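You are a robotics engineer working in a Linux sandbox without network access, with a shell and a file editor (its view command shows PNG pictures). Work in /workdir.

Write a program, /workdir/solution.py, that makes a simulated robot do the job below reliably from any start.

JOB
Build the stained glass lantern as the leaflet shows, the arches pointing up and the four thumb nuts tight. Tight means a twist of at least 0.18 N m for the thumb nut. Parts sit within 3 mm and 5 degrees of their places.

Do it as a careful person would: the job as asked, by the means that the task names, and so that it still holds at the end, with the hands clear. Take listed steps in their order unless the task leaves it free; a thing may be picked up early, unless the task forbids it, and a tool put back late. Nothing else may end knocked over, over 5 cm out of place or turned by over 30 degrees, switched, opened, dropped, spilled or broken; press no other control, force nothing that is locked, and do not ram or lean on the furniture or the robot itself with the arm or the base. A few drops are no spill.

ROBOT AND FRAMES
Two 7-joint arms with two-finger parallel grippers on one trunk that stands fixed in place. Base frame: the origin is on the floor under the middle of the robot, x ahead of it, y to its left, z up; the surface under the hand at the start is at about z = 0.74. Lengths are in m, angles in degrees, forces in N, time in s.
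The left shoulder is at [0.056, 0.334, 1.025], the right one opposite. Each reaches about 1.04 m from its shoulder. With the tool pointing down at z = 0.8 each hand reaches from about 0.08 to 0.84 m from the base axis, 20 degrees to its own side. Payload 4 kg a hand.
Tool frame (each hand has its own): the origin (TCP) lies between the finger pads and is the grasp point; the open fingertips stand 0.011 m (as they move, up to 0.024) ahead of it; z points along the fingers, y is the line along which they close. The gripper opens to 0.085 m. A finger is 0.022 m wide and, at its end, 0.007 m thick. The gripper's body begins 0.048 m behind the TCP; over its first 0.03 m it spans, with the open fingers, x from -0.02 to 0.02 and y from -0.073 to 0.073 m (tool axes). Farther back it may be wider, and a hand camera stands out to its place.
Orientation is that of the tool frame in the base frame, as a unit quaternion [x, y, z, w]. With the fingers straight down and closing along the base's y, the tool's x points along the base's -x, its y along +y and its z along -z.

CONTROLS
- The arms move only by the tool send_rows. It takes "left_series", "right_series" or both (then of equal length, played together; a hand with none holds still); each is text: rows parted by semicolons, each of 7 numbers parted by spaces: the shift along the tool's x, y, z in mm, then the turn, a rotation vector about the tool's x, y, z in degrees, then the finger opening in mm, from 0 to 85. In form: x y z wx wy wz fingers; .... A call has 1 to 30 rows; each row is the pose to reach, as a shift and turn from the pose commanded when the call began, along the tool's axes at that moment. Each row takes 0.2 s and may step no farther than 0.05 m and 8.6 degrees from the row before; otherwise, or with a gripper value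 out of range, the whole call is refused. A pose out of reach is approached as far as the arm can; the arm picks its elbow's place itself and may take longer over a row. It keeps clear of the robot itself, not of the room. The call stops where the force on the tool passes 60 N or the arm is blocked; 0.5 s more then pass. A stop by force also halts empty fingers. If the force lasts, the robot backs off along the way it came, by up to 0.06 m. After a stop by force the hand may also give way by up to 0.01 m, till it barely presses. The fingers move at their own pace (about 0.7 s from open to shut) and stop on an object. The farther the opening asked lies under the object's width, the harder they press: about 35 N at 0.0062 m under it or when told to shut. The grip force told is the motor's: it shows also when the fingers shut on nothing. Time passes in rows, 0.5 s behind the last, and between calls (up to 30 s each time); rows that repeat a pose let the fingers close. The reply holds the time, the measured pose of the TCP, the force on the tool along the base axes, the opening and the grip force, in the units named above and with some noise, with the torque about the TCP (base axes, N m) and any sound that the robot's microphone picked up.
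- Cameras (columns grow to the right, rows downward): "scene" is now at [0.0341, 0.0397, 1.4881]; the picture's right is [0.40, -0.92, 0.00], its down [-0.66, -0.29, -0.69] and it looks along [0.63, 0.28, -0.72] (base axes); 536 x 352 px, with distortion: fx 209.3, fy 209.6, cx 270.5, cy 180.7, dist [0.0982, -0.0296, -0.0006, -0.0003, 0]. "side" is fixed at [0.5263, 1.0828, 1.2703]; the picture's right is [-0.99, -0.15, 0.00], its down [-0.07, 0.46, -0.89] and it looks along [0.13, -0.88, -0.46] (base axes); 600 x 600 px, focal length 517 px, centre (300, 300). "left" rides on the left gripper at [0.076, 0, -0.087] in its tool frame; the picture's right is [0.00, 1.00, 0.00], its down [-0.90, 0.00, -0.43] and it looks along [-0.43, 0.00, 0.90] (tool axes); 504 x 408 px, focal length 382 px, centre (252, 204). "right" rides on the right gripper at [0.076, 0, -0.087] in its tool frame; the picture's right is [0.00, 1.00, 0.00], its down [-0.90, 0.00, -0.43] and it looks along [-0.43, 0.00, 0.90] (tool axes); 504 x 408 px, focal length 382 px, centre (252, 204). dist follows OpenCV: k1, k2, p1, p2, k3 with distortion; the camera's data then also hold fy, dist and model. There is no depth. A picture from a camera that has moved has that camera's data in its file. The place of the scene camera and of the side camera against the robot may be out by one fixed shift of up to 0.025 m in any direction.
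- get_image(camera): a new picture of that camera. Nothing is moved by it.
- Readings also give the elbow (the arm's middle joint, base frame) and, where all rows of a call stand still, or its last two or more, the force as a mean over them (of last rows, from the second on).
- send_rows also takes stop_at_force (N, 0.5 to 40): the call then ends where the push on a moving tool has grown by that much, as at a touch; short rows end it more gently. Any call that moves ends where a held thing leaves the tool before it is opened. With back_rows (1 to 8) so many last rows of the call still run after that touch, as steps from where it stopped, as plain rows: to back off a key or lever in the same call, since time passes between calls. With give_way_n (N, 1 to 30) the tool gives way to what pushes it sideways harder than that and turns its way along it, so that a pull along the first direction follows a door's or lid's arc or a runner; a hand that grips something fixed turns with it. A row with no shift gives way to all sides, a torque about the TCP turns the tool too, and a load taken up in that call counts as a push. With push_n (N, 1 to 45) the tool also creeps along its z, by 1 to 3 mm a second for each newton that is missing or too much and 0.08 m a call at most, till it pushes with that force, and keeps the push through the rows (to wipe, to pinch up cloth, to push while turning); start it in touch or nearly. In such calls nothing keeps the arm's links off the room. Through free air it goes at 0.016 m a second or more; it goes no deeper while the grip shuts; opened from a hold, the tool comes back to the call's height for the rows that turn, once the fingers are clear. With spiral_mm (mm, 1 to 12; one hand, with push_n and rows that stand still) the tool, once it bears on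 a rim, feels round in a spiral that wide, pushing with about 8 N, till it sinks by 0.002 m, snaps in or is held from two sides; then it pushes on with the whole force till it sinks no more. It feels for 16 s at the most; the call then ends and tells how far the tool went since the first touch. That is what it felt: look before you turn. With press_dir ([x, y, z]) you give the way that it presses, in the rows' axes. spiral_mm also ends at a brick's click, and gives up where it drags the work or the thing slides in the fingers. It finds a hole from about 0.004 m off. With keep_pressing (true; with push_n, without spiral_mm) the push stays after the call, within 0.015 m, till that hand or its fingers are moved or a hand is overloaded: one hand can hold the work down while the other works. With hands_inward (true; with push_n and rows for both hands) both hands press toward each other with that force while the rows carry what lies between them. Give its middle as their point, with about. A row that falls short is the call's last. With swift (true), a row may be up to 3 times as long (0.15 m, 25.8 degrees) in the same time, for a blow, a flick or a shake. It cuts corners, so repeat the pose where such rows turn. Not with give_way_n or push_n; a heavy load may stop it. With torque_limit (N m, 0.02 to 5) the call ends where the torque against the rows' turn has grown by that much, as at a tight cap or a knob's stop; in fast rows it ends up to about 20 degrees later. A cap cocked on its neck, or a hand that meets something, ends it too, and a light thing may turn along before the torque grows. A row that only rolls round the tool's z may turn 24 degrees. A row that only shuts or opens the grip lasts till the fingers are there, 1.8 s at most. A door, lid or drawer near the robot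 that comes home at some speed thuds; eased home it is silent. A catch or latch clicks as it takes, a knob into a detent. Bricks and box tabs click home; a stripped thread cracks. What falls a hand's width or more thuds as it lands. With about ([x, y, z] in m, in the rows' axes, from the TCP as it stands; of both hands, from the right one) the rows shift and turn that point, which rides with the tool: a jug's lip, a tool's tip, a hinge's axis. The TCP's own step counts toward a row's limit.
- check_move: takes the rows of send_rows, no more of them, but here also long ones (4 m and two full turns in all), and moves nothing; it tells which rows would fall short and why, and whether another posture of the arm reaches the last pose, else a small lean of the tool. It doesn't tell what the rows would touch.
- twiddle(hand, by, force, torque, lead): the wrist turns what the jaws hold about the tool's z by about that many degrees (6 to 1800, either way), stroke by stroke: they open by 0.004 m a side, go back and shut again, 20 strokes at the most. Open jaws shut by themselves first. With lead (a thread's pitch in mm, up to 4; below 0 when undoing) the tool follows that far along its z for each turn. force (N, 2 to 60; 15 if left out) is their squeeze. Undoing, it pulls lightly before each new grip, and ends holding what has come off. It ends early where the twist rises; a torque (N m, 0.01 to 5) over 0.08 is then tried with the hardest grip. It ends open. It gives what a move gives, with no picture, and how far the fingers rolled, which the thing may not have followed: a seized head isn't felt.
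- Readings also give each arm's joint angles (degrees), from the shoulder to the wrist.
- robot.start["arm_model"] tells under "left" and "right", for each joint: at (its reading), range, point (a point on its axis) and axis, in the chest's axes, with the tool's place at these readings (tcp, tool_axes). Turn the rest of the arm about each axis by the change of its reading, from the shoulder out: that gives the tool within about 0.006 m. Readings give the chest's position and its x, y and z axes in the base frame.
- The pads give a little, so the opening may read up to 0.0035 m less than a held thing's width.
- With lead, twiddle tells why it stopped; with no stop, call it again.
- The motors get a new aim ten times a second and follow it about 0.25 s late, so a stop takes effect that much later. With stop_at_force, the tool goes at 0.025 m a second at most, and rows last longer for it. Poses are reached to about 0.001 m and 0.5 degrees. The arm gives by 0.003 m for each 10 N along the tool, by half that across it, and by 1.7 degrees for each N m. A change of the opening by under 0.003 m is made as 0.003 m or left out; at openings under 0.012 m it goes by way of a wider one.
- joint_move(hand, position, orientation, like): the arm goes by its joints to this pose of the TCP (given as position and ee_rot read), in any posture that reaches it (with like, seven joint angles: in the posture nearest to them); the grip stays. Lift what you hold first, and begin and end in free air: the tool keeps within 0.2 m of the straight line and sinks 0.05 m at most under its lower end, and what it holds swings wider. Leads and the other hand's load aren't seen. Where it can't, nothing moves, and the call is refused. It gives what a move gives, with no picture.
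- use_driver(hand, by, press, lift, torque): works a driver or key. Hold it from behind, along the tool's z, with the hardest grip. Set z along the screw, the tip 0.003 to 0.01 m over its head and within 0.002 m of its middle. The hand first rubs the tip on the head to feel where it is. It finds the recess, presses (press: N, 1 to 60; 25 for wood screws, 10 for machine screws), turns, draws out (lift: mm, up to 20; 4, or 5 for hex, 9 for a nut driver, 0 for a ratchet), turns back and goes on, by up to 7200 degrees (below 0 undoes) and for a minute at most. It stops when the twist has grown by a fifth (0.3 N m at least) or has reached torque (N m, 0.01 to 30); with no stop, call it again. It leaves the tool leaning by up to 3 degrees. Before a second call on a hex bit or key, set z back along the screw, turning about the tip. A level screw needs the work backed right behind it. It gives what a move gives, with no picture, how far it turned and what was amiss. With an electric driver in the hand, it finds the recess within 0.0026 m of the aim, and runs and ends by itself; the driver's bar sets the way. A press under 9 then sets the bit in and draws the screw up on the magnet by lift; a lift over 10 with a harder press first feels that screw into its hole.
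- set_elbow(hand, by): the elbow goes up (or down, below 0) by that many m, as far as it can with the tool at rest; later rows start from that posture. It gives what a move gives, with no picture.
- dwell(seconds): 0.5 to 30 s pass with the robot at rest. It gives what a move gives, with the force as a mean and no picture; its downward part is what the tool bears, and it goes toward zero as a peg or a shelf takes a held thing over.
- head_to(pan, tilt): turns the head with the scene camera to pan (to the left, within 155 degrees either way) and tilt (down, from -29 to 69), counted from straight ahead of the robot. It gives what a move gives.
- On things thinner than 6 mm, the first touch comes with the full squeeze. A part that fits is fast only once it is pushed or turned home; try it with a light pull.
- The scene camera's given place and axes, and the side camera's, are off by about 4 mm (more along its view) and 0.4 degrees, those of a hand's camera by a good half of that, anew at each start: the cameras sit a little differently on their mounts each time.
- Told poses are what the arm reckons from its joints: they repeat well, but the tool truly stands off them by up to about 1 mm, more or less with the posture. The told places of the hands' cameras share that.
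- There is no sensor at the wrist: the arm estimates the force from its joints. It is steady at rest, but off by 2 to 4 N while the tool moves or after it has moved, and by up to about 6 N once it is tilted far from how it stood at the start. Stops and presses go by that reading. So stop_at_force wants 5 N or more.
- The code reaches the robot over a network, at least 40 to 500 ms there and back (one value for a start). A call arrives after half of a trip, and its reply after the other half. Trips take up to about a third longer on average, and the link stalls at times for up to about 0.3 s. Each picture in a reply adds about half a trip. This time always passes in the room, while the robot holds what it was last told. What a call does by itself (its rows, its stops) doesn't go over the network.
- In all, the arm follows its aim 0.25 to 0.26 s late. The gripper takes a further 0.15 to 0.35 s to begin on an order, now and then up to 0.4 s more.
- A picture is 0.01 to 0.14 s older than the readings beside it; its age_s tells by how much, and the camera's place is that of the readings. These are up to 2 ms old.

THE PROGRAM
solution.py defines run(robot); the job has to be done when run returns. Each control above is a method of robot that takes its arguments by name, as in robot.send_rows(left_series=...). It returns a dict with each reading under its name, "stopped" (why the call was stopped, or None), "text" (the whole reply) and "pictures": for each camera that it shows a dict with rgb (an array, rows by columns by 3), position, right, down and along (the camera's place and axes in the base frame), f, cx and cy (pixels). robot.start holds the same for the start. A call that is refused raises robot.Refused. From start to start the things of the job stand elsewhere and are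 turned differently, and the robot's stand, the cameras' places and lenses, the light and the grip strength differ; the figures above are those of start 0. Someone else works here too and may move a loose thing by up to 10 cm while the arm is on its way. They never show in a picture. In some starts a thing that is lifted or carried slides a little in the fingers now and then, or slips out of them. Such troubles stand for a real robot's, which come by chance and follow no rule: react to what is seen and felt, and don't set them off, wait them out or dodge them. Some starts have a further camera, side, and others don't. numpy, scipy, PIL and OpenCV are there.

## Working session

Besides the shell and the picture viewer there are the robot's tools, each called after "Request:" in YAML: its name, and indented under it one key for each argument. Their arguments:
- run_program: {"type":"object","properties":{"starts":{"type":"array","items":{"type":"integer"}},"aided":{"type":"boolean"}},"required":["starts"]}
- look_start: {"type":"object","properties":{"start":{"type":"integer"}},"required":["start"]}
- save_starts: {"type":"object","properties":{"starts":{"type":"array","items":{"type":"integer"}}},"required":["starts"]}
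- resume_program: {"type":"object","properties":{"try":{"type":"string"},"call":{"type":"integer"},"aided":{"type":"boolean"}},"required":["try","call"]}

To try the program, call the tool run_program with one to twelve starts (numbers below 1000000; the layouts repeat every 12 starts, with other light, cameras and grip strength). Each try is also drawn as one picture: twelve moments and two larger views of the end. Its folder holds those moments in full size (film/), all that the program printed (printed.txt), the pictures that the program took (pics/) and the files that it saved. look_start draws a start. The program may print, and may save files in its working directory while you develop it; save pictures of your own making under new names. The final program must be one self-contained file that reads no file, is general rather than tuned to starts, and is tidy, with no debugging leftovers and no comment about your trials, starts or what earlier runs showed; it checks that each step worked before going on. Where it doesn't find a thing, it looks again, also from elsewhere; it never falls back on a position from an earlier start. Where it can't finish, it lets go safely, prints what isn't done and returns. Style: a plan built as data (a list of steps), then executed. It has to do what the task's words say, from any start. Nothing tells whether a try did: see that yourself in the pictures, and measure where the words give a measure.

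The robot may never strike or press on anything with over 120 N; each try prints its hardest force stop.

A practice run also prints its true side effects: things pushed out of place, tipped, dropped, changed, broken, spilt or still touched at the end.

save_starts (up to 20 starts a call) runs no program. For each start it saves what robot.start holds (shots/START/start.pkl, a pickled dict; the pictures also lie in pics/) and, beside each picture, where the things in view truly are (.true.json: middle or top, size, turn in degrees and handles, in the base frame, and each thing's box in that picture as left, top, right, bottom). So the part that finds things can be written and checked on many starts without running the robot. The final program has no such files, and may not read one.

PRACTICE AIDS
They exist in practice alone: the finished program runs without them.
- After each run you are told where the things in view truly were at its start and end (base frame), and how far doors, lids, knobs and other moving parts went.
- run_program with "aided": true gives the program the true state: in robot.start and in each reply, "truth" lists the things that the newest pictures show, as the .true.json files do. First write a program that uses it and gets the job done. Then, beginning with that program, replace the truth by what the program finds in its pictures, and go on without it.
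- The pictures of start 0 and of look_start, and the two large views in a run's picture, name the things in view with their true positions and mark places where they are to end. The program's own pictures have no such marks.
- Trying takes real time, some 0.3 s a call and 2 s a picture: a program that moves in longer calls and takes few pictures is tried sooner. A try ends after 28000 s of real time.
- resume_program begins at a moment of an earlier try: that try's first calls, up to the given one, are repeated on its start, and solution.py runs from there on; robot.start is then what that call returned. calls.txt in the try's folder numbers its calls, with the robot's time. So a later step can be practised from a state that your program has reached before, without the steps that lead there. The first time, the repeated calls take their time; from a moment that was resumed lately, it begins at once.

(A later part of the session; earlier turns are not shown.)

```bash
cd /workdir && cat build.sh && wc -l src/*.py dev/*.py && cat src/a_head.py src/b_shapes.py
```

```text
#!/bin/sh
cd /workdir
if [ "$1" = final ]; then cat src/*.py > solution.py; else cat src/*.py dev/hook.py > solution.py; fi
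python3 -c "import ast;ast.parse(open('solution.py').read())" && wc -l solution.py
   85 src/a_head.py
  184 src/b_shapes.py
  268 src/c_vision.py
  171 src/d_arm.py
  208 src/e_bench.py
  324 src/f_skills.py
   56 src/g_plan.py
    6 dev/g1.py
   23 dev/g2.py
  145 dev/geo.py
  102 dev/hook.py
   33 dev/lib.py
   50 dev/mock.py
   17 dev/mont.py
   18 dev/mot0.py
   52 dev/mot1.py
   32 dev/ov.py
   36 dev/plan.py
   15 dev/sh.py
   20 dev/t_fine.py
   14 dev/t_survey.py
 1859 total
"""Build the stained glass lantern with two arms, guided by the hand cameras.

Lengths are in mm and angles in degrees. A pose is a 4 x 4 matrix in the base frame of the robot.
Every part has its origin in the middle of its underside, with z up.
"""

import itertools
from dataclasses import dataclass, field, replace

import cv2
import numpy as np
from scipy.optimize import linear_sum_assignment
from scipy.spatial import ConvexHull
from scipy.spatial.transform import Rotation


class Trouble(Exception):
    """A step did not work out; it may be tried again."""


# ---------------------------------------------------------------- poses

UP = np.array([0.0, 0.0, 1.0])
DOWNWARD = np.diag([-1.0, 1.0, -1.0, 1.0])


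def shift(x=0.0, y=0.0, z=0.0):
    pose = np.eye(4)
    pose[:3, 3] = x, y, z
    return pose


def turn(x=0.0, y=0.0, z=0.0):
    """The turn by a rotation vector."""
    pose = np.eye(4)
    pose[:3, :3] = Rotation.from_rotvec([x, y, z], degrees=True).as_matrix()
    return pose


def placed(x, y, z, yaw=0.0):
    return shift(x, y, z) @ turn(z=yaw)


def inverse(pose):
    return np.linalg.inv(pose)


def moved(pose, points):
    return np.asarray(points, float) @ pose[:3, :3].T + pose[:3, 3]


def turn_of(pose):
    return Rotation.from_matrix(pose[:3, :3]).as_rotvec(degrees=True)


def turned_about(pose, pivot, rotation):
    return shift(*pivot) @ turn(*rotation) @ shift(*-np.asarray(pivot)) @ pose


def heading(vector):
    return np.degrees(np.arctan2(vector[1], vector[0]))


def wrapped(angle, period=360.0):
    return (angle + period / 2) % period - period / 2


def norm(vector):
    return float(np.linalg.norm(vector))


def swing_and_yaw(pose):
    """Splits a pose into the lean of its z axis from upright (a rotation vector) and a yaw."""
    axis = np.cross(UP, pose[:3, 2])
    swing = axis / max(norm(axis), 1e-9) * np.degrees(np.arctan2(norm(axis), pose[2, 2]))
    return swing, heading((turn(*-swing) @ pose)[:3, 0])


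def lean_of(pose):
    return float(np.degrees(np.arccos(np.clip(pose[2, 2], -1, 1))))


def tool_pose(place, yaw, tilt=0.0):
    """The hand points down, its camera looks toward yaw; tilt swings the fingertips that way."""
    return placed(*place, yaw) @ turn(y=-tilt) @ DOWNWARD


# ---------------------------------------------------------------- shapes

class Shape:
    """Sharp edges (rows of point and direction), cones, whose outline depends on the eye, and convex solids."""

    def __init__(self, edges=(), cones=(), solids=()):
        self.edges = np.vstack([np.empty((0, 6)), *edges])
        self.cones, self.solids = list(cones), list(solids)

    def __add__(self, other):
        return Shape([self.edges, other.edges], self.cones + other.cones, self.solids + other.solids)

    def outline(self, eye):
        edges = [self.edges]
        for x, y, z0, r0, z1, r1 in self.cones:
            width = (r0 + (r1 - r0) * (eye[2] - z0) / (z1 - z0)) / max(np.hypot(eye[0] - x, eye[1] - y), 1e-6)
            if abs(width) < 1:
                for angle in np.arctan2(eye[1] - y, eye[0] - x) + np.arccos(width) * np.array([1, -1]):
                    c, s = np.cos(angle), np.sin(angle)
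                    edges.append(line_edge((x + r0 * c, y + r0 * s, z0), (x + r1 * c, y + r1 * s, z1)))
        return np.vstack(edges)


def line_edge(start, end, spacing=2.5):
    way = np.subtract(end, start, dtype=float)
    count = max(round(norm(way) / spacing), 1)
    shares = (np.arange(count)[:, None] + 0.5) / count
    return np.hstack([start + shares * way, np.tile(way / norm(way), (count, 1))])


def circle_edge(x, y, z, radius):
    angles = np.linspace(0, 2 * np.pi, max(round(2.5 * radius), 14), endpoint=False)
    c, s = np.cos(angles), np.sin(angles)
    return np.column_stack([x + radius * c, y + radius * s, z + 0 * c, -s, c, 0 * c])


def loop_edge(corners, z, spacing=2.5):
    return np.vstack([line_edge((*a, z), (*b, z), spacing) for a, b in zip(corners, corners[1:] + corners[:1])])


def rectangle(half_x, half_y, x=0.0, y=0.0):
    return [(x - half_x, y - half_y), (x + half_x, y - half_y), (x + half_x, y + half_y), (x - half_x, y + half_y)]


def hull(points):
    """The convex solid round the points, as planes whose normals point out."""
    return np.unique(ConvexHull(points).equations.round(5), axis=0)


def block(corners, z0, z1):
    edges = [loop_edge(corners, z0), loop_edge(corners, z1)] + [line_edge((*c, z0), (*c, z1)) for c in corners]
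    return Shape(edges, solids=[hull([(*corner, z) for corner in corners for z in (z0, z1)])])


def lathe(profile, x=0.0, y=0.0):
    """A round body from its profile, a list of (height, radius)."""
    cones = [(x, y, z0, r0, z1, r1) for (z0, r0), (z1, r1) in zip(profile, profile[1:]) if z1 > z0]
    solids = [hull(np.vstack([circle_edge(0, 0, z, 8)[:, :3] * (r / 8, r / 8, 1) + (x, y, 0)
                              for z, r in ((z0, r0), (z1, r1))])) for _, _, z0, r0, z1, r1 in cones]
    return Shape([circle_edge(x, y, z, r) for z, r in profile if r > 1.5], cones, solids)


TABLE = 740.0
PLATE_TOP, ROD_TOP, ROD_SPACING = 18.0, 135.0, 46.0
POST_LENGTH, POCKET_DEPTH, PANE_HEIGHT, CROWN_THICKNESS, COLLAR_TOP = 110.0, 5.0, 104.0, 3.0, 18.0
CORNERS = rectangle(ROD_SPACING, ROD_SPACING)


def base_shape():
    shape = block(rectangle(67, 67), 4, PLATE_TOP)
    shape += Shape([circle_edge(0, 0, PLATE_TOP + 8.5, radius) for radius in (21.6, 23.6)])
    for x, y in CORNERS:
        rod = lathe([(PLATE_TOP + 3, 3), (ROD_TOP - 2, 3)], x, y)
        shape += Shape([circle_edge(x, y, ROD_TOP, 2), loop_edge(rectangle(11.4, 11.4, x, y), PLATE_TOP)],
                       rod.cones, rod.solids)
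    return shape


def post_shape():
    side = np.array([(10, -10), (10, -2.8), (5.75, -2.8), (5.75, 2.8), (10, 2.8)])
    section = [tuple(corner) for yaw in range(0, 360, 90) for corner in side @ turn(z=-yaw)[:2, :2]]
    edges = [loop_edge(section, POST_LENGTH, 1.5), loop_edge(section, 0), circle_edge(0, 0, POST_LENGTH, 3.75)]
    edges += [line_edge((*corner, 0), (*corner, POST_LENGTH)) for corner in section if max(np.abs(corner)) > 9]
    return Shape(edges, solids=block(rectangle(10, 10), 0, POST_LENGTH).solids)


def pane_shape():
    corners = rectangle(39.25, 2)
    ends = [line_edge((x, -1, z), (x, 1, z), 0.15) for x in (-39.25, 39.25) for z in (0, PANE_HEIGHT)]
    return block(corners, 0, PANE_HEIGHT) + Shape(ends)


def crown_shape():
    holes = [circle_edge(x, y, CROWN_THICKNESS, 3.7) for x, y in CORNERS] + [circle_edge(0, 0, COLLAR_TOP, 25.8)]
    return (block(rectangle(60, 60), 0, CROWN_THICKNESS) + lathe([(CROWN_THICKNESS, 28), (COLLAR_TOP, 28)])
            + Shape(holes))


@dataclass(frozen=True, eq=False)
class Kind:
    """What is known of a kind of thing before it is seen."""
    name: str
    shape: Shape
    period: float           # the turn after which it looks the same; 0 for round things
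    width: float = 0.0      # between the fingers
    tip_height: float = 0.0  # of the fingertips in a grip
    grip_period: float = 15.0
    leans: tuple = (0,)     # by how much it may be leaned in its slot


BASE = Kind("base", base_shape(), 90, 48, PLATE_TOP + 2, 90)
HOLDER = Kind("post holder", block(rectangle(55, 55), 0, 20), 90)
RACK = Kind("pane rack", block(rectangle(52, 95), 0, 22), 180)
POST = Kind("post", post_shape(), 90, 20, POST_LENGTH - 24, 90)
PANE = Kind("pane", pane_shape(), 180, 4, PANE_HEIGHT - 20, 180, (0, -2.5, 2.5))
CROWN = Kind("crown plate", crown_shape(), 90, 56, CROWN_THICKNESS + 2)
CANDLE = Kind("candle", lathe([(0, 19), (49, 19), (50.5, 17.8)]), 0, 38, 28)
NUT = Kind("thumb nut", lathe([(0, 12.7), (12, 12.7), (12, 8), (16, 4), (20, 6.3), (29.5, 0.7)]), 0, 25.4, 2)
ROOF = Kind("roof", lathe([(8, 36), (10, 36), (48, 4.5), (52, 4.5), (54, 9), (66, 9), (71, 4)]), 0, 18, 50)


def tip_lead(gap):
    """How far the fingertips stand ahead of the TCP."""
    return np.sqrt(57.15 ** 2 - (gap / 2 - 5.4) ** 2) - 32.5


def hand_pieces(gap):
    """The corners of the convex pieces of the hand, in the tool frame."""
    def box(xs, ys, zs):
        return np.array(list(itertools.product(xs, ys, zs)), float)

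    tip, inner, knuckle = tip_lead(gap), gap / 2, 65 + gap / 10
    finger = [np.vstack([box((-11, 11), (inner, inner + 7.5), (tip, tip - 38)),
                         box((-11, 11), (inner + 13,), (tip - 20, tip - 38))]),
              np.vstack([box((-14, 14), (inner + 1, inner + 26), (tip - 38,)),
                         box((-20, 20), (inner + 4, inner + 30), (tip - 48,)),
                         box((-20, 20), (6, knuckle), (-58, -90))])]
    body = [box((-30, 28), (-38, 38), (-52, -75)), box((-54, 45), (-39, 39), (-75, -300)),
            box((60, 98), (-24, 24), (-78, -116)), box((40, 85), (-47, 47), (-116, -155))]
    return finger + [piece * (1, -1, 1) for piece in finger] + body


@dataclass(eq=False)
class Thing:
    kind: Kind
    pose: np.ndarray
    name: str = ""
    riders: list = field(default_factory=list)

    @property
    def place(self):
        return self.pose[:3, 3]

    @property
    def pieces(self):
        return [self, *self.riders]

    def move_to(self, pose):
        change = pose @ inverse(self.pose)
        for piece in self.pieces:
            piece.pose = change @ piece.pose

    def edges(self, eye):
        local = self.kind.shape.outline(moved(inverse(self.pose), eye))
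        return np.hstack([moved(self.pose, local[:, :3]), local[:, 3:] @ self.pose[:3, :3].T])

    def points(self):
        """Points all over the thing and what rides on it."""
        return np.vstack([piece.edges(moved(piece.pose, (900, 0, 0)))[::2, :3] for piece in self.pieces])

    def solids(self, margin=0.0):
        return [planes @ inverse(self.pose) - (0, 0, 0, margin) for planes in self.kind.shape.solids]


def new_thing(kind):
    """A thing as it comes in the kit, standing at the origin of the table."""
    thing = Thing(kind, shift(z=TABLE), kind.name)
    if kind is HOLDER:
        thing.riders = [Thing(POST, shift(x, y, TABLE + 6), POST.name) for x, y in rectangle(33, 33)]
    if kind is RACK:
        thing.riders = [Thing(PANE, shift(0, y, TABLE + 6), PANE.name) for y in (-78, -26, 26, 78)]
    return thing
```

```bash
cd /workdir && cat src/c_vision.py
```

```text
# ---------------------------------------------------------------- pictures

def sampled(image, pixels, smoothness=cv2.INTER_LINEAR):
    pixels = np.float32(pixels)
    if pixels.size == 0:
        return np.zeros((*pixels.shape[:-1], *image.shape[2:]), np.float32)
    values = cv2.remap(image, pixels.reshape(len(pixels), -1, 2), None, smoothness, borderMode=cv2.BORDER_REPLICATE)
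    return values.reshape(*pixels.shape[:-1], *image.shape[2:])


def hidden(points, eye, solids):
    """Which of the points lie in or behind one of the solids."""
    result = np.zeros(len(points), bool)
    for planes in solids:
        at_point, at_eye = points @ planes[:, :3].T + planes[:, 3], planes[:, :3] @ eye + planes[:, 3]
        crossing = at_point / np.where(at_point == at_eye, 1e-9, at_point - at_eye)
        enters = np.where(at_point > 0, np.where(at_eye > 0, 2, crossing), 0).max(1)
        leaves = np.where((at_eye > 0) & (at_point <= 0), crossing, 1).min(1)
        result |= enters < leaves
    return result


def camera_pose(picture):
    left, _, right = np.linalg.svd(np.transpose([picture["right"], picture["down"], picture["along"]]))
    pose = shift(*np.array(picture["position"]) * 1000)
    pose[:3, :3] = left @ right
    return pose


class View:
    """A picture from a hand camera, with the place of the camera and the hand."""

    def __init__(self, picture, arm):
        self.arm, self.told = arm, camera_pose(picture)
        self.tool = self.told @ inverse(arm.mount)
        self.rgb = np.float32(picture["rgb"])
        self.light = cv2.GaussianBlur(self.rgb, (0, 0), 0.5)
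        self.focal, self.centre = picture["f"], np.array([picture["cx"], picture["cy"]]) - 0.5
        self.fingers = [hull(moved(self.tool, piece)) for piece in hand_pieces(arm.gap)[:5]]
        self.load = arm.load
        self.load_solids = Thing(arm.load.kind, self.tool @ inverse(arm.grip)).solids(1.0) if arm.load else []
        self.open = self.beside_fingers(arm.gap)
        self.table_colour = np.median(self.rgb[self.open], axis=0)

    @property
    def camera(self):
        return self.told @ self.arm.mount_error

    @property
    def eye(self):
        return self.camera[:3, 3]

    def pixels(self, points):
        local = moved(inverse(self.camera), points)
        return local[..., :2] / np.maximum(local[..., 2:], 5) * self.focal + self.centre

    def beside_fingers(self, gap):
        mask = np.zeros(self.rgb.shape[:2], np.uint8)
        for piece in hand_pieces(gap)[:5]:
            cv2.fillConvexPoly(mask, cv2.convexHull(np.int32(self.pixels(moved(self.tool, piece)))), 1)
        return cv2.dilate(mask, np.ones((19, 19))) == 0

    def shows(self, points, things, own=None):
        """Which of the points are in the picture and hidden neither by the fingers nor by one of the things."""
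        pixels = self.pixels(points)
        shown = np.all((pixels > 3) & (pixels < np.array(self.rgb.shape[1::-1]) - 4), axis=1)
        margin = 3.0 if not self.arm.calibrated else -0.3 if own and own is self.load else 1.0
        solids = [planes - (0, 0, 0, margin) for planes in self.fingers]
        for thing in things:
            if thing is own or thing is not self.load:
                solids += thing.solids(-0.2 if thing is own else 0.6)
        if own is not self.load:
            solids += self.load_solids
        shown[shown] = ~hidden(points[shown], self.eye, solids)
        return shown

    def edges_of(self, thing, others):
        """The points and directions of the visible edges of a thing and of what rides on it."""
        things = thing.pieces + [other for other in others if other not in thing.pieces]
        outlines = [(piece, piece.edges(self.eye)) for piece in thing.pieces]
        return np.vstack([edges[self.shows(edges[:, :3], things, piece)] for piece, edges in outlines])

    def measure(self, edges, width):
        """Seeks the edges in the picture, within width pixels to either side.

        Gives for each its offset in pixels, its contrast, and how the offset answers to a shift of the point.
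        """
        points = edges[:, :3]
        pixels = self.pixels(points)
        along = self.pixels(points + edges[:, 3:] * 0.1) - pixels
        along /= np.linalg.norm(along, axis=1, keepdims=True) + 1e-9
        across = along[:, ::-1] * (-1, 1)
        steps = np.arange(-width - 1, width + 1.01, 0.5)
        profile = np.mean([sampled(self.light, (pixels + k * along)[:, None] + across[:, None] * steps[:, None],
                                   cv2.INTER_CUBIC) for k in (-1, 0, 1)], axis=0)
        slope = np.linalg.norm(profile[:, 2:] - profile[:, :-2], axis=2)
        contrast = slope / (np.linalg.norm(profile[:, 1:-1], axis=2) + 0.15 * norm(self.table_colour))
        steps = steps[1:-1]
        peaks = np.zeros_like(slope, bool)
        peaks[:, 1:-1] = (slope[:, 1:-1] >= slope[:, 2:]) & (slope[:, 1:-1] >= slope[:, :-2])
        merit = peaks * np.minimum(contrast, 0.25) * np.exp(-(steps / width) ** 2)
        rows, best = np.arange(len(points)), np.clip(merit.argmax(1), 1, len(steps) - 2)
        before, peak, after = (slope[rows, best + k] for k in (-1, 0, 1))
        offsets = steps[best] + 0.25 * (before - after) / np.minimum(before - 2 * peak + after, -1e-9) * peaks[rows, best]
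        response = np.stack([((self.pixels(points + 0.1 * axis) - pixels) * across).sum(1) * 10 for axis in np.eye(3)], 1)
        return offsets, contrast[rows, best] * peaks[rows, best], response

    def colour_at(self, points, things, own=None):
        """The colours of those points that can be seen, as multiples of the colour of the table."""
        return sampled(self.rgb, self.pixels(points[self.shows(points, things, own)])) / self.table_colour


# ---------------------------------------------------------------- fitting shapes to pictures

EDGE_NOISE = 1.5
FAINT = 0.035
ON_TABLE = (10, 10, 1, 0, 0, 10)


def twist(change):
    return shift(*change[:3]) @ turn(*change[3:])


def twist_response(edges, response, frame):
    """How the offsets of edges answer to shifts along the axes of a frame and turns about them."""
    axes = frame[:3, :3]
    return np.hstack([response @ axes, np.radians(np.cross(edges[:, :3] - frame[:3, 3], response) @ axes)])


def robust_step(matrix, offsets, contrast, width, spread, so_far):
    """The change that explains the offsets best, given how far each unknown may be off."""
    trust = np.clip(contrast / 0.15, 0, 1) * (contrast > FAINT) / EDGE_NOISE ** 2
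    stiffness = 1 / np.maximum(spread, 1e-6) ** 2
    step = np.zeros(len(spread))
    for tolerance in (1.0, 0.5, 0.3, 0.2, 0.2):
        weighted = matrix.T * trust / (1 + ((offsets - matrix @ step) / (tolerance * width)) ** 2)
        step = np.linalg.solve(weighted @ matrix + np.diag(stiffness), weighted @ offsets - stiffness * so_far)
    return step


def fit(thing, views, others, spread=ON_TABLE, frame=None, widths=(6, 4, 2.5, 1.5, 1.5), guess=(0,) * 6):
    """Moves the thing till its edges match the pictures; tells which share of them does.

    spread says how far it may be off, along and about the axes of the frame, and guess where to begin.
    """
    frame = shift(*thing.place) if frame is None else frame
    start, change = thing.pose, np.array(guess, float)
    thing.move_to(frame @ twist(change) @ inverse(frame) @ start)
    for width in widths:
        matrix, offsets, contrast = [], [], []
        for view in views:
            edges = view.edges_of(thing, others)
            found = view.measure(edges, width)
            matrix.append(twist_response(edges, found[2], frame @ shift(*change[:3])))
            offsets.append(found[0])
            contrast.append(found[1])
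        matrix, offsets, contrast = np.vstack(matrix), np.hstack(offsets), np.hstack(contrast)
        if len(offsets) < 25:
            return 0.0
        step = robust_step(matrix, offsets, contrast, width, np.array(spread), change)
        change += step
        thing.move_to(frame @ twist(change) @ inverse(frame) @ start)
    return float(np.mean((contrast > 2 * FAINT) & (np.abs(offsets - matrix @ step) < 0.8)))


def calibrate(arm, views, thing, others):
    """Finds how the camera truly sits on the hand, from views of one thing from many sides."""
    frame, start = shift(*thing.place), thing.pose
    spread = np.array([10, 10, 0.7, 0, 0, 10] + [2.5] * 3 + [0.3] * 3 + [0.4] * 3 * len(views))
    change = np.zeros(len(spread))
    for width in (8, 5, 3, 2, 1.5, 1.5):
        matrix, offsets, contrast = [], [], []
        for i, view in enumerate(views):
            own = slice(12 + 3 * i, 15 + 3 * i)
            thing.move_to(frame @ shift(*change[own]) @ twist(change[:6]) @ inverse(frame) @ start)
            edges = view.edges_of(thing, others)
            found = view.measure(edges, width)
            rows = np.zeros((len(edges), len(spread)))
            rows[:, :6] = twist_response(edges, found[2], frame @ shift(*change[:3]))
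            rows[:, 6:12] = -twist_response(edges, found[2], view.camera)
            rows[:, own] = found[2]
            matrix.append(rows)
            offsets.append(found[0])
            contrast.append(found[1])
        change += robust_step(np.vstack(matrix), np.hstack(offsets), np.hstack(contrast), width, spread, change)
        arm.mount_error = twist(change[6:12])
    thing.move_to(frame @ twist(change[:6]) @ inverse(frame) @ start)
    arm.calibrated = True
    return change


# ---------------------------------------------------------------- searching the table

class Chart:
    """What some views show of a part of the table, laid out on a grid."""
    CELL = 2.0

    def __init__(self, views, low, high):
        self.views, self.low = views, np.array(low, float)
        self.size = tuple(int(n) for n in np.subtract(high, low) / self.CELL)
        self.edge_maps = {}

    def layers(self, height):
        """Each picture as it falls on a level plane, and where it is valid."""
        grid = np.array([[self.CELL, 0, self.low[0]], [0, self.CELL, self.low[1]], [0, 0, height], [0, 0, 1]])
        for view in self.views:
            lens = np.array([[view.focal, 0, view.centre[0]], [0, view.focal, view.centre[1]], [0, 0, 1]])
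            matrix = lens @ inverse(view.camera)[:3] @ grid
            blur = 0.35 * self.CELL * view.focal / max(view.eye[2] - height, 50)
            colours, valid = (cv2.warpPerspective(image, matrix, self.size, flags=cv2.WARP_INVERSE_MAP | cv2.INTER_LINEAR)
                              for image in (cv2.GaussianBlur(view.rgb / view.table_colour, (0, 0), blur),
                                            np.float32(view.open)))
            yield colours, cv2.erode(valid, np.ones((3, 3))) > 0.99

    def edge_map(self, height):
        """The edges that the views agree on at this height, as complex numbers with twice their direction."""
        if height not in self.edge_maps:
            total, count = 0, 0
            for colours, valid in self.layers(height):
                slope = cv2.Sobel(colours, -1, 1, 0) + 1j * cv2.Sobel(colours, -1, 0, 1)
                total = total + (slope ** 2).sum(2) / ((np.abs(slope) ** 2).sum(2) + 0.5) * valid
                count = count + valid
            mean = -total / np.maximum(count, 1)
            self.edge_maps[height] = [cv2.GaussianBlur(np.float32(part), (0, 0), 0.8) for part in (mean.real, mean.imag)]
        return self.edge_maps[height]

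    def candidates(self, thing, period, count):
        """The poses, shifted and turned on the table, in which the level edges of the thing match best."""
        eye = thing.place + 450 * UP
        edges = np.vstack([piece.edges(eye) for piece in thing.pieces])
        solids = [planes for piece in thing.pieces for planes in piece.solids(-0.2)]
        edges = edges[~hidden(edges[:, :3], eye, solids) & (np.abs(edges[:, 5]) < 0.5)]
        spots, ways = (edges[:, :2] - eye[:2]) @ (1, 1j) / self.CELL, edges[:, 3:5] @ (1, 1j)
        levels = np.round(edges[:, 2] / 4) * 4
        main_levels = [level for level in np.unique(levels) if np.mean(levels == level) > 0.12]
        radius = int(np.abs(spots).max()) + 2
        best, best_yaw = np.full(self.size[::-1], -1.0), np.zeros(self.size[::-1])
        for yaw in np.arange(0, max(period, 1), 130 / radius):
            spin, score = np.exp(1j * np.radians(yaw)), 0
            for level in main_levels:
                spot, way = spots[levels == level] * spin + radius * (1 + 1j), ways[levels == level] * spin
                kernel = np.zeros((2 * radius + 1,) * 2, complex)
                np.add.at(kernel, (np.int32(spot.imag + 0.5), np.int32(spot.real + 0.5)), way ** 2 / len(edges))
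                for layer, part in zip(self.edge_map(level), (kernel.real, kernel.imag)):
                    score = score + cv2.filter2D(layer, -1, np.float32(part), borderType=cv2.BORDER_CONSTANT)
            best_yaw[score > best] = yaw
            best = np.maximum(best, score)
        rows, columns = np.nonzero(best == cv2.dilate(best, np.ones((9, 9))))
        found = []
        for i in np.argsort(-best[rows, columns])[:count]:
            x, y = self.low + self.CELL * np.array([columns[i], rows[i]])
            found.append((best[rows[i], columns[i]],
                          placed(x, y, 0, best_yaw[rows[i], columns[i]]) @ shift(*-eye[:2]) @ thing.pose))
        return found

    def bare(self):
        """Where some view shows the wood of the table."""
        bare = np.zeros(self.size[::-1], bool)
        for colours, valid in self.layers(TABLE):
            brightness = colours.mean(2)
            bare |= valid & (brightness > 0.5) & (np.ptp(colours, axis=2) < 0.25 * brightness)
        return bare

    def footprint(self, points, size=None):
        mask = np.zeros(size or self.size[::-1], np.uint8)
        return cv2.fillConvexPoly(mask, cv2.convexHull(np.int32((points[:, :2] - self.low) / self.CELL + 0.5)), 1) > 0
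```

```bash
cd /workdir && cat src/d_arm.py
```

```text
# ---------------------------------------------------------------- the arms

HAND_CAMERA = (76, 0, -87)


class Arm:
    """One arm with its gripper and hand camera."""

    def __init__(self, rig, name):
        self.rig, self.name = rig, name
        start = rig.robot.start
        model = start["arm_model"][name]
        joints = np.array(model["point"]) * 1000
        self.shoulder = joints[1] @ np.array(start["chest axes"]) + np.array(start["chest position"]) * 1000
        self.span = norm(joints[3] - joints[1]) + norm(joints[5] - joints[3])
        self.hand_length = norm(np.array(model["tcp"]) * 1000 - joints[5])
        self.roll_sign = np.sign(np.dot(model["axis"][6], model["tool_axes"][2]))
        self.side = np.sign(self.shoulder[1])
        self.offset, camera = np.zeros(3), camera_pose(start["pictures"][name])
        self.offset = camera[:3, 3] - moved(self.pose, HAND_CAMERA)
        self.mount, self.mount_error = inverse(self.pose) @ camera, np.eye(4)
        self.aim, self.opening = self.pose, 85.0
        self.calibrated = False
        self.load, self.hold, self.grip = None, None, None

    def reading(self, what):
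        return np.array(self.rig.reading[f"{self.name}_{what}"], float)

    @property
    def pose(self):
        """The pose of the tool, shifted so that it agrees with the told place of the camera."""
        pose = shift(*self.reading("position") * 1000 + self.offset)
        pose[:3, :3] = Rotation.from_quat(self.reading("ee_rot")).as_matrix()
        return pose

    @property
    def gap(self):
        return float(self.reading("finger_gap")) * 1000

    @property
    def force(self):
        return self.reading("force")

    def wrist(self, pose):
        return pose[:3, 3] - self.hand_length * pose[:3, 2]

    def spare_reach(self, pose):
        return self.span - norm(self.wrist(pose) - self.shoulder)

    def distance(self, places):
        return np.linalg.norm(np.asarray(places)[..., :2] - self.shoulder[:2], axis=-1)

    def bearing(self, place):
        return heading(np.asarray(place)[:2] - self.shoulder[:2])

    def roll(self, pose):
        """About how far the last joint stands from the middle of its range in this pose."""
        return wrapped(swing_and_yaw(pose @ DOWNWARD)[1] - self.bearing(self.wrist(pose)) - 180)

    def within_reach(self, pose, spare=12.0):
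        """The pose, leaned toward the shoulder as far as is needed to reach it."""
        axis = np.cross(pose[:3, 3] - self.shoulder, UP)
        for lean in np.arange(0, 60, 0.5):
            leaned = turned_about(pose, pose[:3, 3], axis / norm(axis) * lean)
            if self.spare_reach(leaned) >= spare:
                break
        return leaned

    def line(self, start, goal, step=45.0, swing_step=6.5, start_roll=None):
        """Poses along a straight line; the hand turns the way round that its last joint allows."""
        (swing0, yaw0), (swing1, _) = swing_and_yaw(start @ DOWNWARD), swing_and_yaw(goal @ DOWNWARD)
        roll0 = self.roll(start)
        if start_roll is not None:
            roll0 = start_roll + wrapped(roll0 - start_roll)
        yaw_change = self.roll(goal) - roll0 + wrapped(self.bearing(self.wrist(goal)) - self.bearing(self.wrist(start)))
        way = goal[:3, 3] - start[:3, 3]
        count = int(np.ceil(max(norm(way) / step, (abs(yaw_change) + norm(swing1 - swing0)) / swing_step, 1)))
        return [shift(*start[:3, 3] + t * way) @ turn(*swing0 + t * (swing1 - swing0)) @ turn(z=yaw0 + t * yaw_change)
                @ DOWNWARD for t in np.arange(1, count + 1) / count]

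    def route(self, goals, **pace):
        """Poses from the present aim through all the goals."""
        poses, last = [], self.aim
        roll = -self.roll_sign * self.reading("joint angles")[6]
        for goal in goals:
            poses += self.line(last, goal, start_roll=roll, **pace)
            last, roll = goal, None
        return poses

    def go(self, *goals, step=40.0, **options):
        """Moves straight through the goals, expecting to meet nothing."""
        poses = [self.within_reach(pose, 2.0) for pose in self.route(goals, step=step)]
        stopped = self.rig.play({self: poses + poses[-1:] * 2}, **options)
        if stopped:
            raise Trouble(f"the {self.name} arm was stopped: {stopped}")

    def creep(self, *goals):
        self.go(*goals, step=20.0, stop_at_force=12)

    def lower(self, depth, step=1.2, force=7.0):
        """Goes down by depth, or till something is met. Tells how far it went."""
        goal, start = shift(z=-depth) @ self.aim, self.pose[2, 3]
        self.rig.play({self: self.route([goal, goal], step=step)}, free=False, stop_at_force=force)
        self.check_load()
        return start - self.pose[2, 3]

    def holds(self):
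        return abs(self.gap - self.hold.width) < min(3.5, 0.5 * self.hold.width)

    def check_load(self):
        if self.load and not self.holds():
            raise Trouble(f"the {self.load.name} is not between the fingers")

    def set_opening(self, opening):
        self.opening = opening
        self.rig.play({self: [self.aim]}, free=False)

    def look(self):
        view = View(self.rig.robot.get_image(camera=self.name)["pictures"][self.name], self)
        if self.load:
            self.load.move_to(view.tool @ inverse(self.grip))
        return view


class Rig:
    """The robot: its two arms and their latest readings."""

    def __init__(self, robot):
        self.robot, self.reading = robot, robot.start
        self.arms = [Arm(self, "left"), Arm(self, "right")]

    def other(self, arm):
        return self.arms[1 - self.arms.index(arm)]

    def call(self, control, **arguments):
        try:
            self.reading = getattr(self.robot, control)(**arguments)
        except self.robot.Refused as refusal:
            raise Trouble(f"the robot refused a move: {refusal}") from refusal
        return self.reading["stopped"]

    def play(self, routes, free=True, **options):
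        """Plays a list of poses for one arm or each. Free moves end in free air, where a reading tells the aim."""
        count = max(len(poses) for poses in routes.values())
        routes = {arm: poses + poses[-1:] * (count - len(poses)) for arm, poses in routes.items()}
        for first in range(0, count, 30):
            series = {f"{arm.name}_series": self.rows(arm, poses[first:first + 30]) for arm, poses in routes.items()}
            stopped = self.call("send_rows", **series, **options)
            for arm, poses in routes.items():
                arm.aim = arm.pose if stopped else poses[first:first + 30][-1]
            if stopped:
                return stopped
        if free:
            for arm in routes:
                error = inverse(arm.aim) @ arm.pose
                share = 0.35 if norm(error[:3, 3]) < 1.5 and norm(turn_of(error)) < 1.0 else 1.0
                arm.aim = arm.aim @ shift(*error[:3, 3] * share) @ turn(*turn_of(error) * share)
        return None

    @staticmethod
    def rows(arm, poses):
        steps = [inverse(arm.aim) @ pose for pose in poses]
        turns = [turn_of(step) for step in steps]
        for i in range(1, len(turns)):
            other_way = turns[i] * (1 - 360 / max(norm(turns[i]), 1e-9))
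            if norm(other_way - turns[i - 1]) < norm(turns[i] - turns[i - 1]):
                turns[i] = other_way
        return ";".join(" ".join(f"{value:.3f}" for value in (*step[:3, 3], *rotation, arm.opening))
                        for step, rotation in zip(steps, turns))
```

```bash
cd /workdir && cat src/e_bench.py
```

```text
# ---------------------------------------------------------------- what stands on the table

KIT = [(BASE, 1), (RACK, 1), (HOLDER, 1), (CROWN, 1), (ROOF, 1), (CANDLE, 1), (NUT, 4)]
TABLE_AREA = (260, -620), (1160, 780)
PANE_COLOURS = {"red": (2, -1, -1), "yellow": (1, 0.5, -1.5), "green": (-0.7, 1.7, -1), "blue": (-1, -0.6, 1.6)}


def standing(thing, height=None):
    """The pose of the thing if it stood quite upright."""
    return placed(*thing.place[:2], thing.place[2] if height is None else height, swing_and_yaw(thing.pose)[1])


def inside(points, solids, margin=0.0):
    return any(((points @ planes[:, :3].T + planes[:, 3]).max(1) < margin).any() for planes in solids)


class Bench:
    """The things on the table as they were last seen."""

    def __init__(self):
        self.things = []
        self.chart = None

    @property
    def pieces(self):
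        return [piece for thing in self.things for piece in thing.pieces]

    def all_of(self, kind):
        return [piece for piece in self.pieces if piece.kind is kind]

    def carrier(self, piece):
        return next(thing for thing in self.things if piece in thing.pieces)

    def put(self, piece, carrier=None):
        """Notes that the piece now rides on the carrier, or on nothing."""
        former = self.carrier(piece)
        (self.things if former is piece else former.riders).remove(piece)
        (carrier.riders if carrier else self.things).append(piece)

    def obstacles(self, *spared):
        spared = [piece for thing in spared if thing for piece in thing.pieces]
        return np.vstack([Thing(piece.kind, piece.pose).points() for piece in self.pieces if piece not in spared])

    def seek(self, thing, chart, count=5):
        """Moves the thing to where the chart shows it best. Tells whether it was found."""
        others = [piece for piece in self.pieces if piece not in thing.pieces]
        taken = np.zeros(chart.size[::-1], bool)
        for other in others:
            taken |= chart.footprint(other.points())
        start, best, best_pose = thing.pose, 0.0, thing.pose
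        for score, pose in chart.candidates(thing, thing.kind.period, 40):
            column, row = np.int32((pose[:2, 3] - chart.low) / chart.CELL + 0.5)
            if taken[row, column] or count == 0:
                continue
            count -= 1
            thing.move_to(pose)
            views = sorted(chart.views, key=lambda view: -len(view.edges_of(thing, others)))[:2]
            support = max(fit(thing, [view], others, (4, 4, 2, 0, 0, 4)) for view in views[::-1])
            if support > 0.45 and support * score > best:
                best, best_pose = support * score, standing(thing, start[2, 3])
        thing.move_to(best_pose)
        return best > 0

    def take_stock(self, views):
        """Looks for all that is still missing from the kit."""
        self.chart = Chart(views, *TABLE_AREA)
        for kind, count in KIT:
            while len(self.all_of(kind)) < count:
                thing = new_thing(kind)
                if not self.seek(thing, self.chart):
                    raise Trouble(f"no {kind.name} was found")
                self.things.append(thing)

    def name_panes(self, views):
        panes, hues = self.all_of(PANE), []
        glass = np.array(list(itertools.product((-31, -27, 27, 31), (-2.1, 2.1), range(24, 96, 4))), float)
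        for pane in panes:
            colours = np.vstack([np.empty((0, 3))] + [
                view.colour_at(moved(pane.pose, glass), self.pieces, pane) * view.table_colour for view in views
                if abs(np.dot(view.eye - pane.place, pane.pose[:3, 1])) > 0.15 * norm(view.eye - pane.place)])
            if len(colours) < 10:
                raise Trouble("the colour of a pane cannot be seen")
            hue = np.median(colours, axis=0) / (1.15, 1, 0.85)
            hues.append((hue - hue.mean()) / norm(hue - hue.mean()))
        match = np.array(hues) @ np.transpose([np.divide(hue, norm(hue)) for hue in PANE_COLOURS.values()])
        for pane, index in zip(panes, linear_sum_assignment(match, maximize=True)[1]):
            pane.name = f"{list(PANE_COLOURS)[index]} pane"
        return match

    def face_front(self, base, views):
        """Turns the frame of the base so that its brass plaque lies toward -y."""
        def warmth(pose, xs):
            points = moved(pose, [(x, -67.8, z) for x in xs for z in (8, 10, 12)])
            colours = np.vstack([view.colour_at(points, self.pieces, base) for view in views])
            return np.mean(colours[:, 0] - colours[:, 2]) if len(colours) else np.nan

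        poses = [base.pose @ turn(z=yaw) for yaw in range(0, 360, 90)]
        brass = np.nan_to_num([warmth(pose, range(-18, 19, 3)) - warmth(pose, (-54, -48, -42, 42, 48, 54)) for pose in poses])
        if brass.max() - np.sort(brass)[-2] < 0.04:
            raise Trouble("the plaque on the base was not found")
        base.pose = poses[int(brass.argmax())]
        return brass

    def spots(self, thing):
        """Places on the table for the thing, and how much room it would have round it at each."""
        chart = self.chart
        blocked = cv2.morphologyEx(np.uint8(~self.bare), cv2.MORPH_OPEN, np.ones((5, 5))) > 0
        for other in self.things:
            if other is not thing:
                blocked |= chart.footprint(other.points())
        own = chart.footprint(thing.points()[:, :2] - thing.place[:2] + chart.low + 60 * chart.CELL, (121, 121))
        free = cv2.filter2D(np.float32(blocked), -1, np.float32(own)) < 0.5
        room = cv2.distanceTransform(np.uint8(free), cv2.DIST_L2, 5)[::4, ::4] * chart.CELL
        rows, columns = np.nonzero(room)
        return chart.low + np.column_stack([columns, rows]) * 4 * chart.CELL, room[rows, columns]

    def map_table(self):
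        self.bare = self.chart.bare()
        for thing in self.things:
            self.bare |= cv2.dilate(np.uint8(self.chart.footprint(thing.points())), np.ones((25, 25))) > 0


# ---------------------------------------------------------------- choosing a hold

class Hand:
    """The room that the hand takes, with what it carries."""

    def __init__(self, gap, load=None, grip=None):
        pieces = hand_pieces(gap)
        self.solids, self.corners = [hull(piece) for piece in pieces], np.vstack(pieces)
        if load:
            carried = Thing(load.kind, inverse(grip))
            self.solids += carried.solids()
            self.corners = np.vstack([self.corners, carried.points()])

    def lowest(self, pose):
        return moved(pose, self.corners)[:, 2].min()

    def meets(self, pose, obstacles, margin):
        local = moved(inverse(pose), obstacles)
        near = np.all((local > self.corners.min(0) - margin) & (local < self.corners.max(0) + margin), axis=1)
        return inside(local[near], self.solids, margin)


@dataclass
class Hold:
    arm: Arm
    width: float
    lean: np.ndarray    # how the thing leans once it is gripped
    grip: np.ndarray    # the tool in the frame of the thing
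    spin: np.ndarray    # how the thing is turned in its seat

    def grasp(self, thing):
        return standing(thing) @ self.lean @ self.grip


def grip_on(kind, yaw, tilt):
    """The pose of the tool in the frame of a thing; the fingertips slant toward it from the side of -yaw."""
    corner_drop = 11 * np.sin(np.radians(tilt))
    tips = turn(z=yaw) @ shift(-(12 - corner_drop) * np.tan(np.radians(tilt)), 0, kind.tip_height + corner_drop)
    return tips @ tool_pose((0, 0, 0), 0, -tilt) @ shift(z=-tip_lead(kind.width))


def open_width(width):
    return min(width + 18, 85)


def backed(pose, distance):
    return pose @ shift(z=-distance)


def strain(arm, pose, rise):
    """How awkward a pose is for an arm that must also lift from it; endless if it cannot be done."""
    spare, roll = arm.spare_reach(shift(z=rise) @ pose), abs(arm.roll(pose))
    if spare < 7 or roll > 140:
        return np.inf
    return (roll / 110) ** 2 + max(30 - spare, 0) / 15


def choose_hold(bench, arms, thing, seat, rise, tilts, spins):
    """The easiest way for one of the arms to take the thing and to lower it by rise into its seat, or None."""
    kind, obstacles = thing.kind, bench.obstacles(thing)
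    hand = Hand(open_width(kind.width))

    def crowding(pose):
        if any(hand.meets(backed(pose, back), obstacles, 1.0) for back in (0, 30, 70, 120)):
            return np.inf
        return sum(0.7 * hand.meets(pose, obstacles, margin) for margin in (4, 8))

    options = []
    for arm, yaw, tilt, lean in itertools.product(arms, np.arange(0, 360, kind.grip_period), tilts, kind.leans):
        hold = Hold(arm, kind.width, turned_about(np.eye(4), 8 * UP, (lean, 0, 0)), grip_on(kind, yaw, tilt), None)
        cost = strain(arm, hold.grasp(thing), 20) + tilt / 15 + abs(lean) / 4 + (not arm.calibrated)
        options.append((cost, hold))
    best, best_hold = np.inf, None
    for cost, hold in sorted(options, key=lambda option: option[0]):
        if cost >= best:
            break
        cost += crowding(hold.grasp(thing))
        endings = sorted((cost + strain(hold.arm, seat @ turn(z=spin) @ hold.grip, rise), spin) for spin in spins)
        for total, spin in endings:
            if total < best:
                total += crowding(seat @ turn(z=spin) @ hold.grip)
            if total < best:
                best, best_hold = total, replace(hold, spin=turn(z=spin))
    return best_hold
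```

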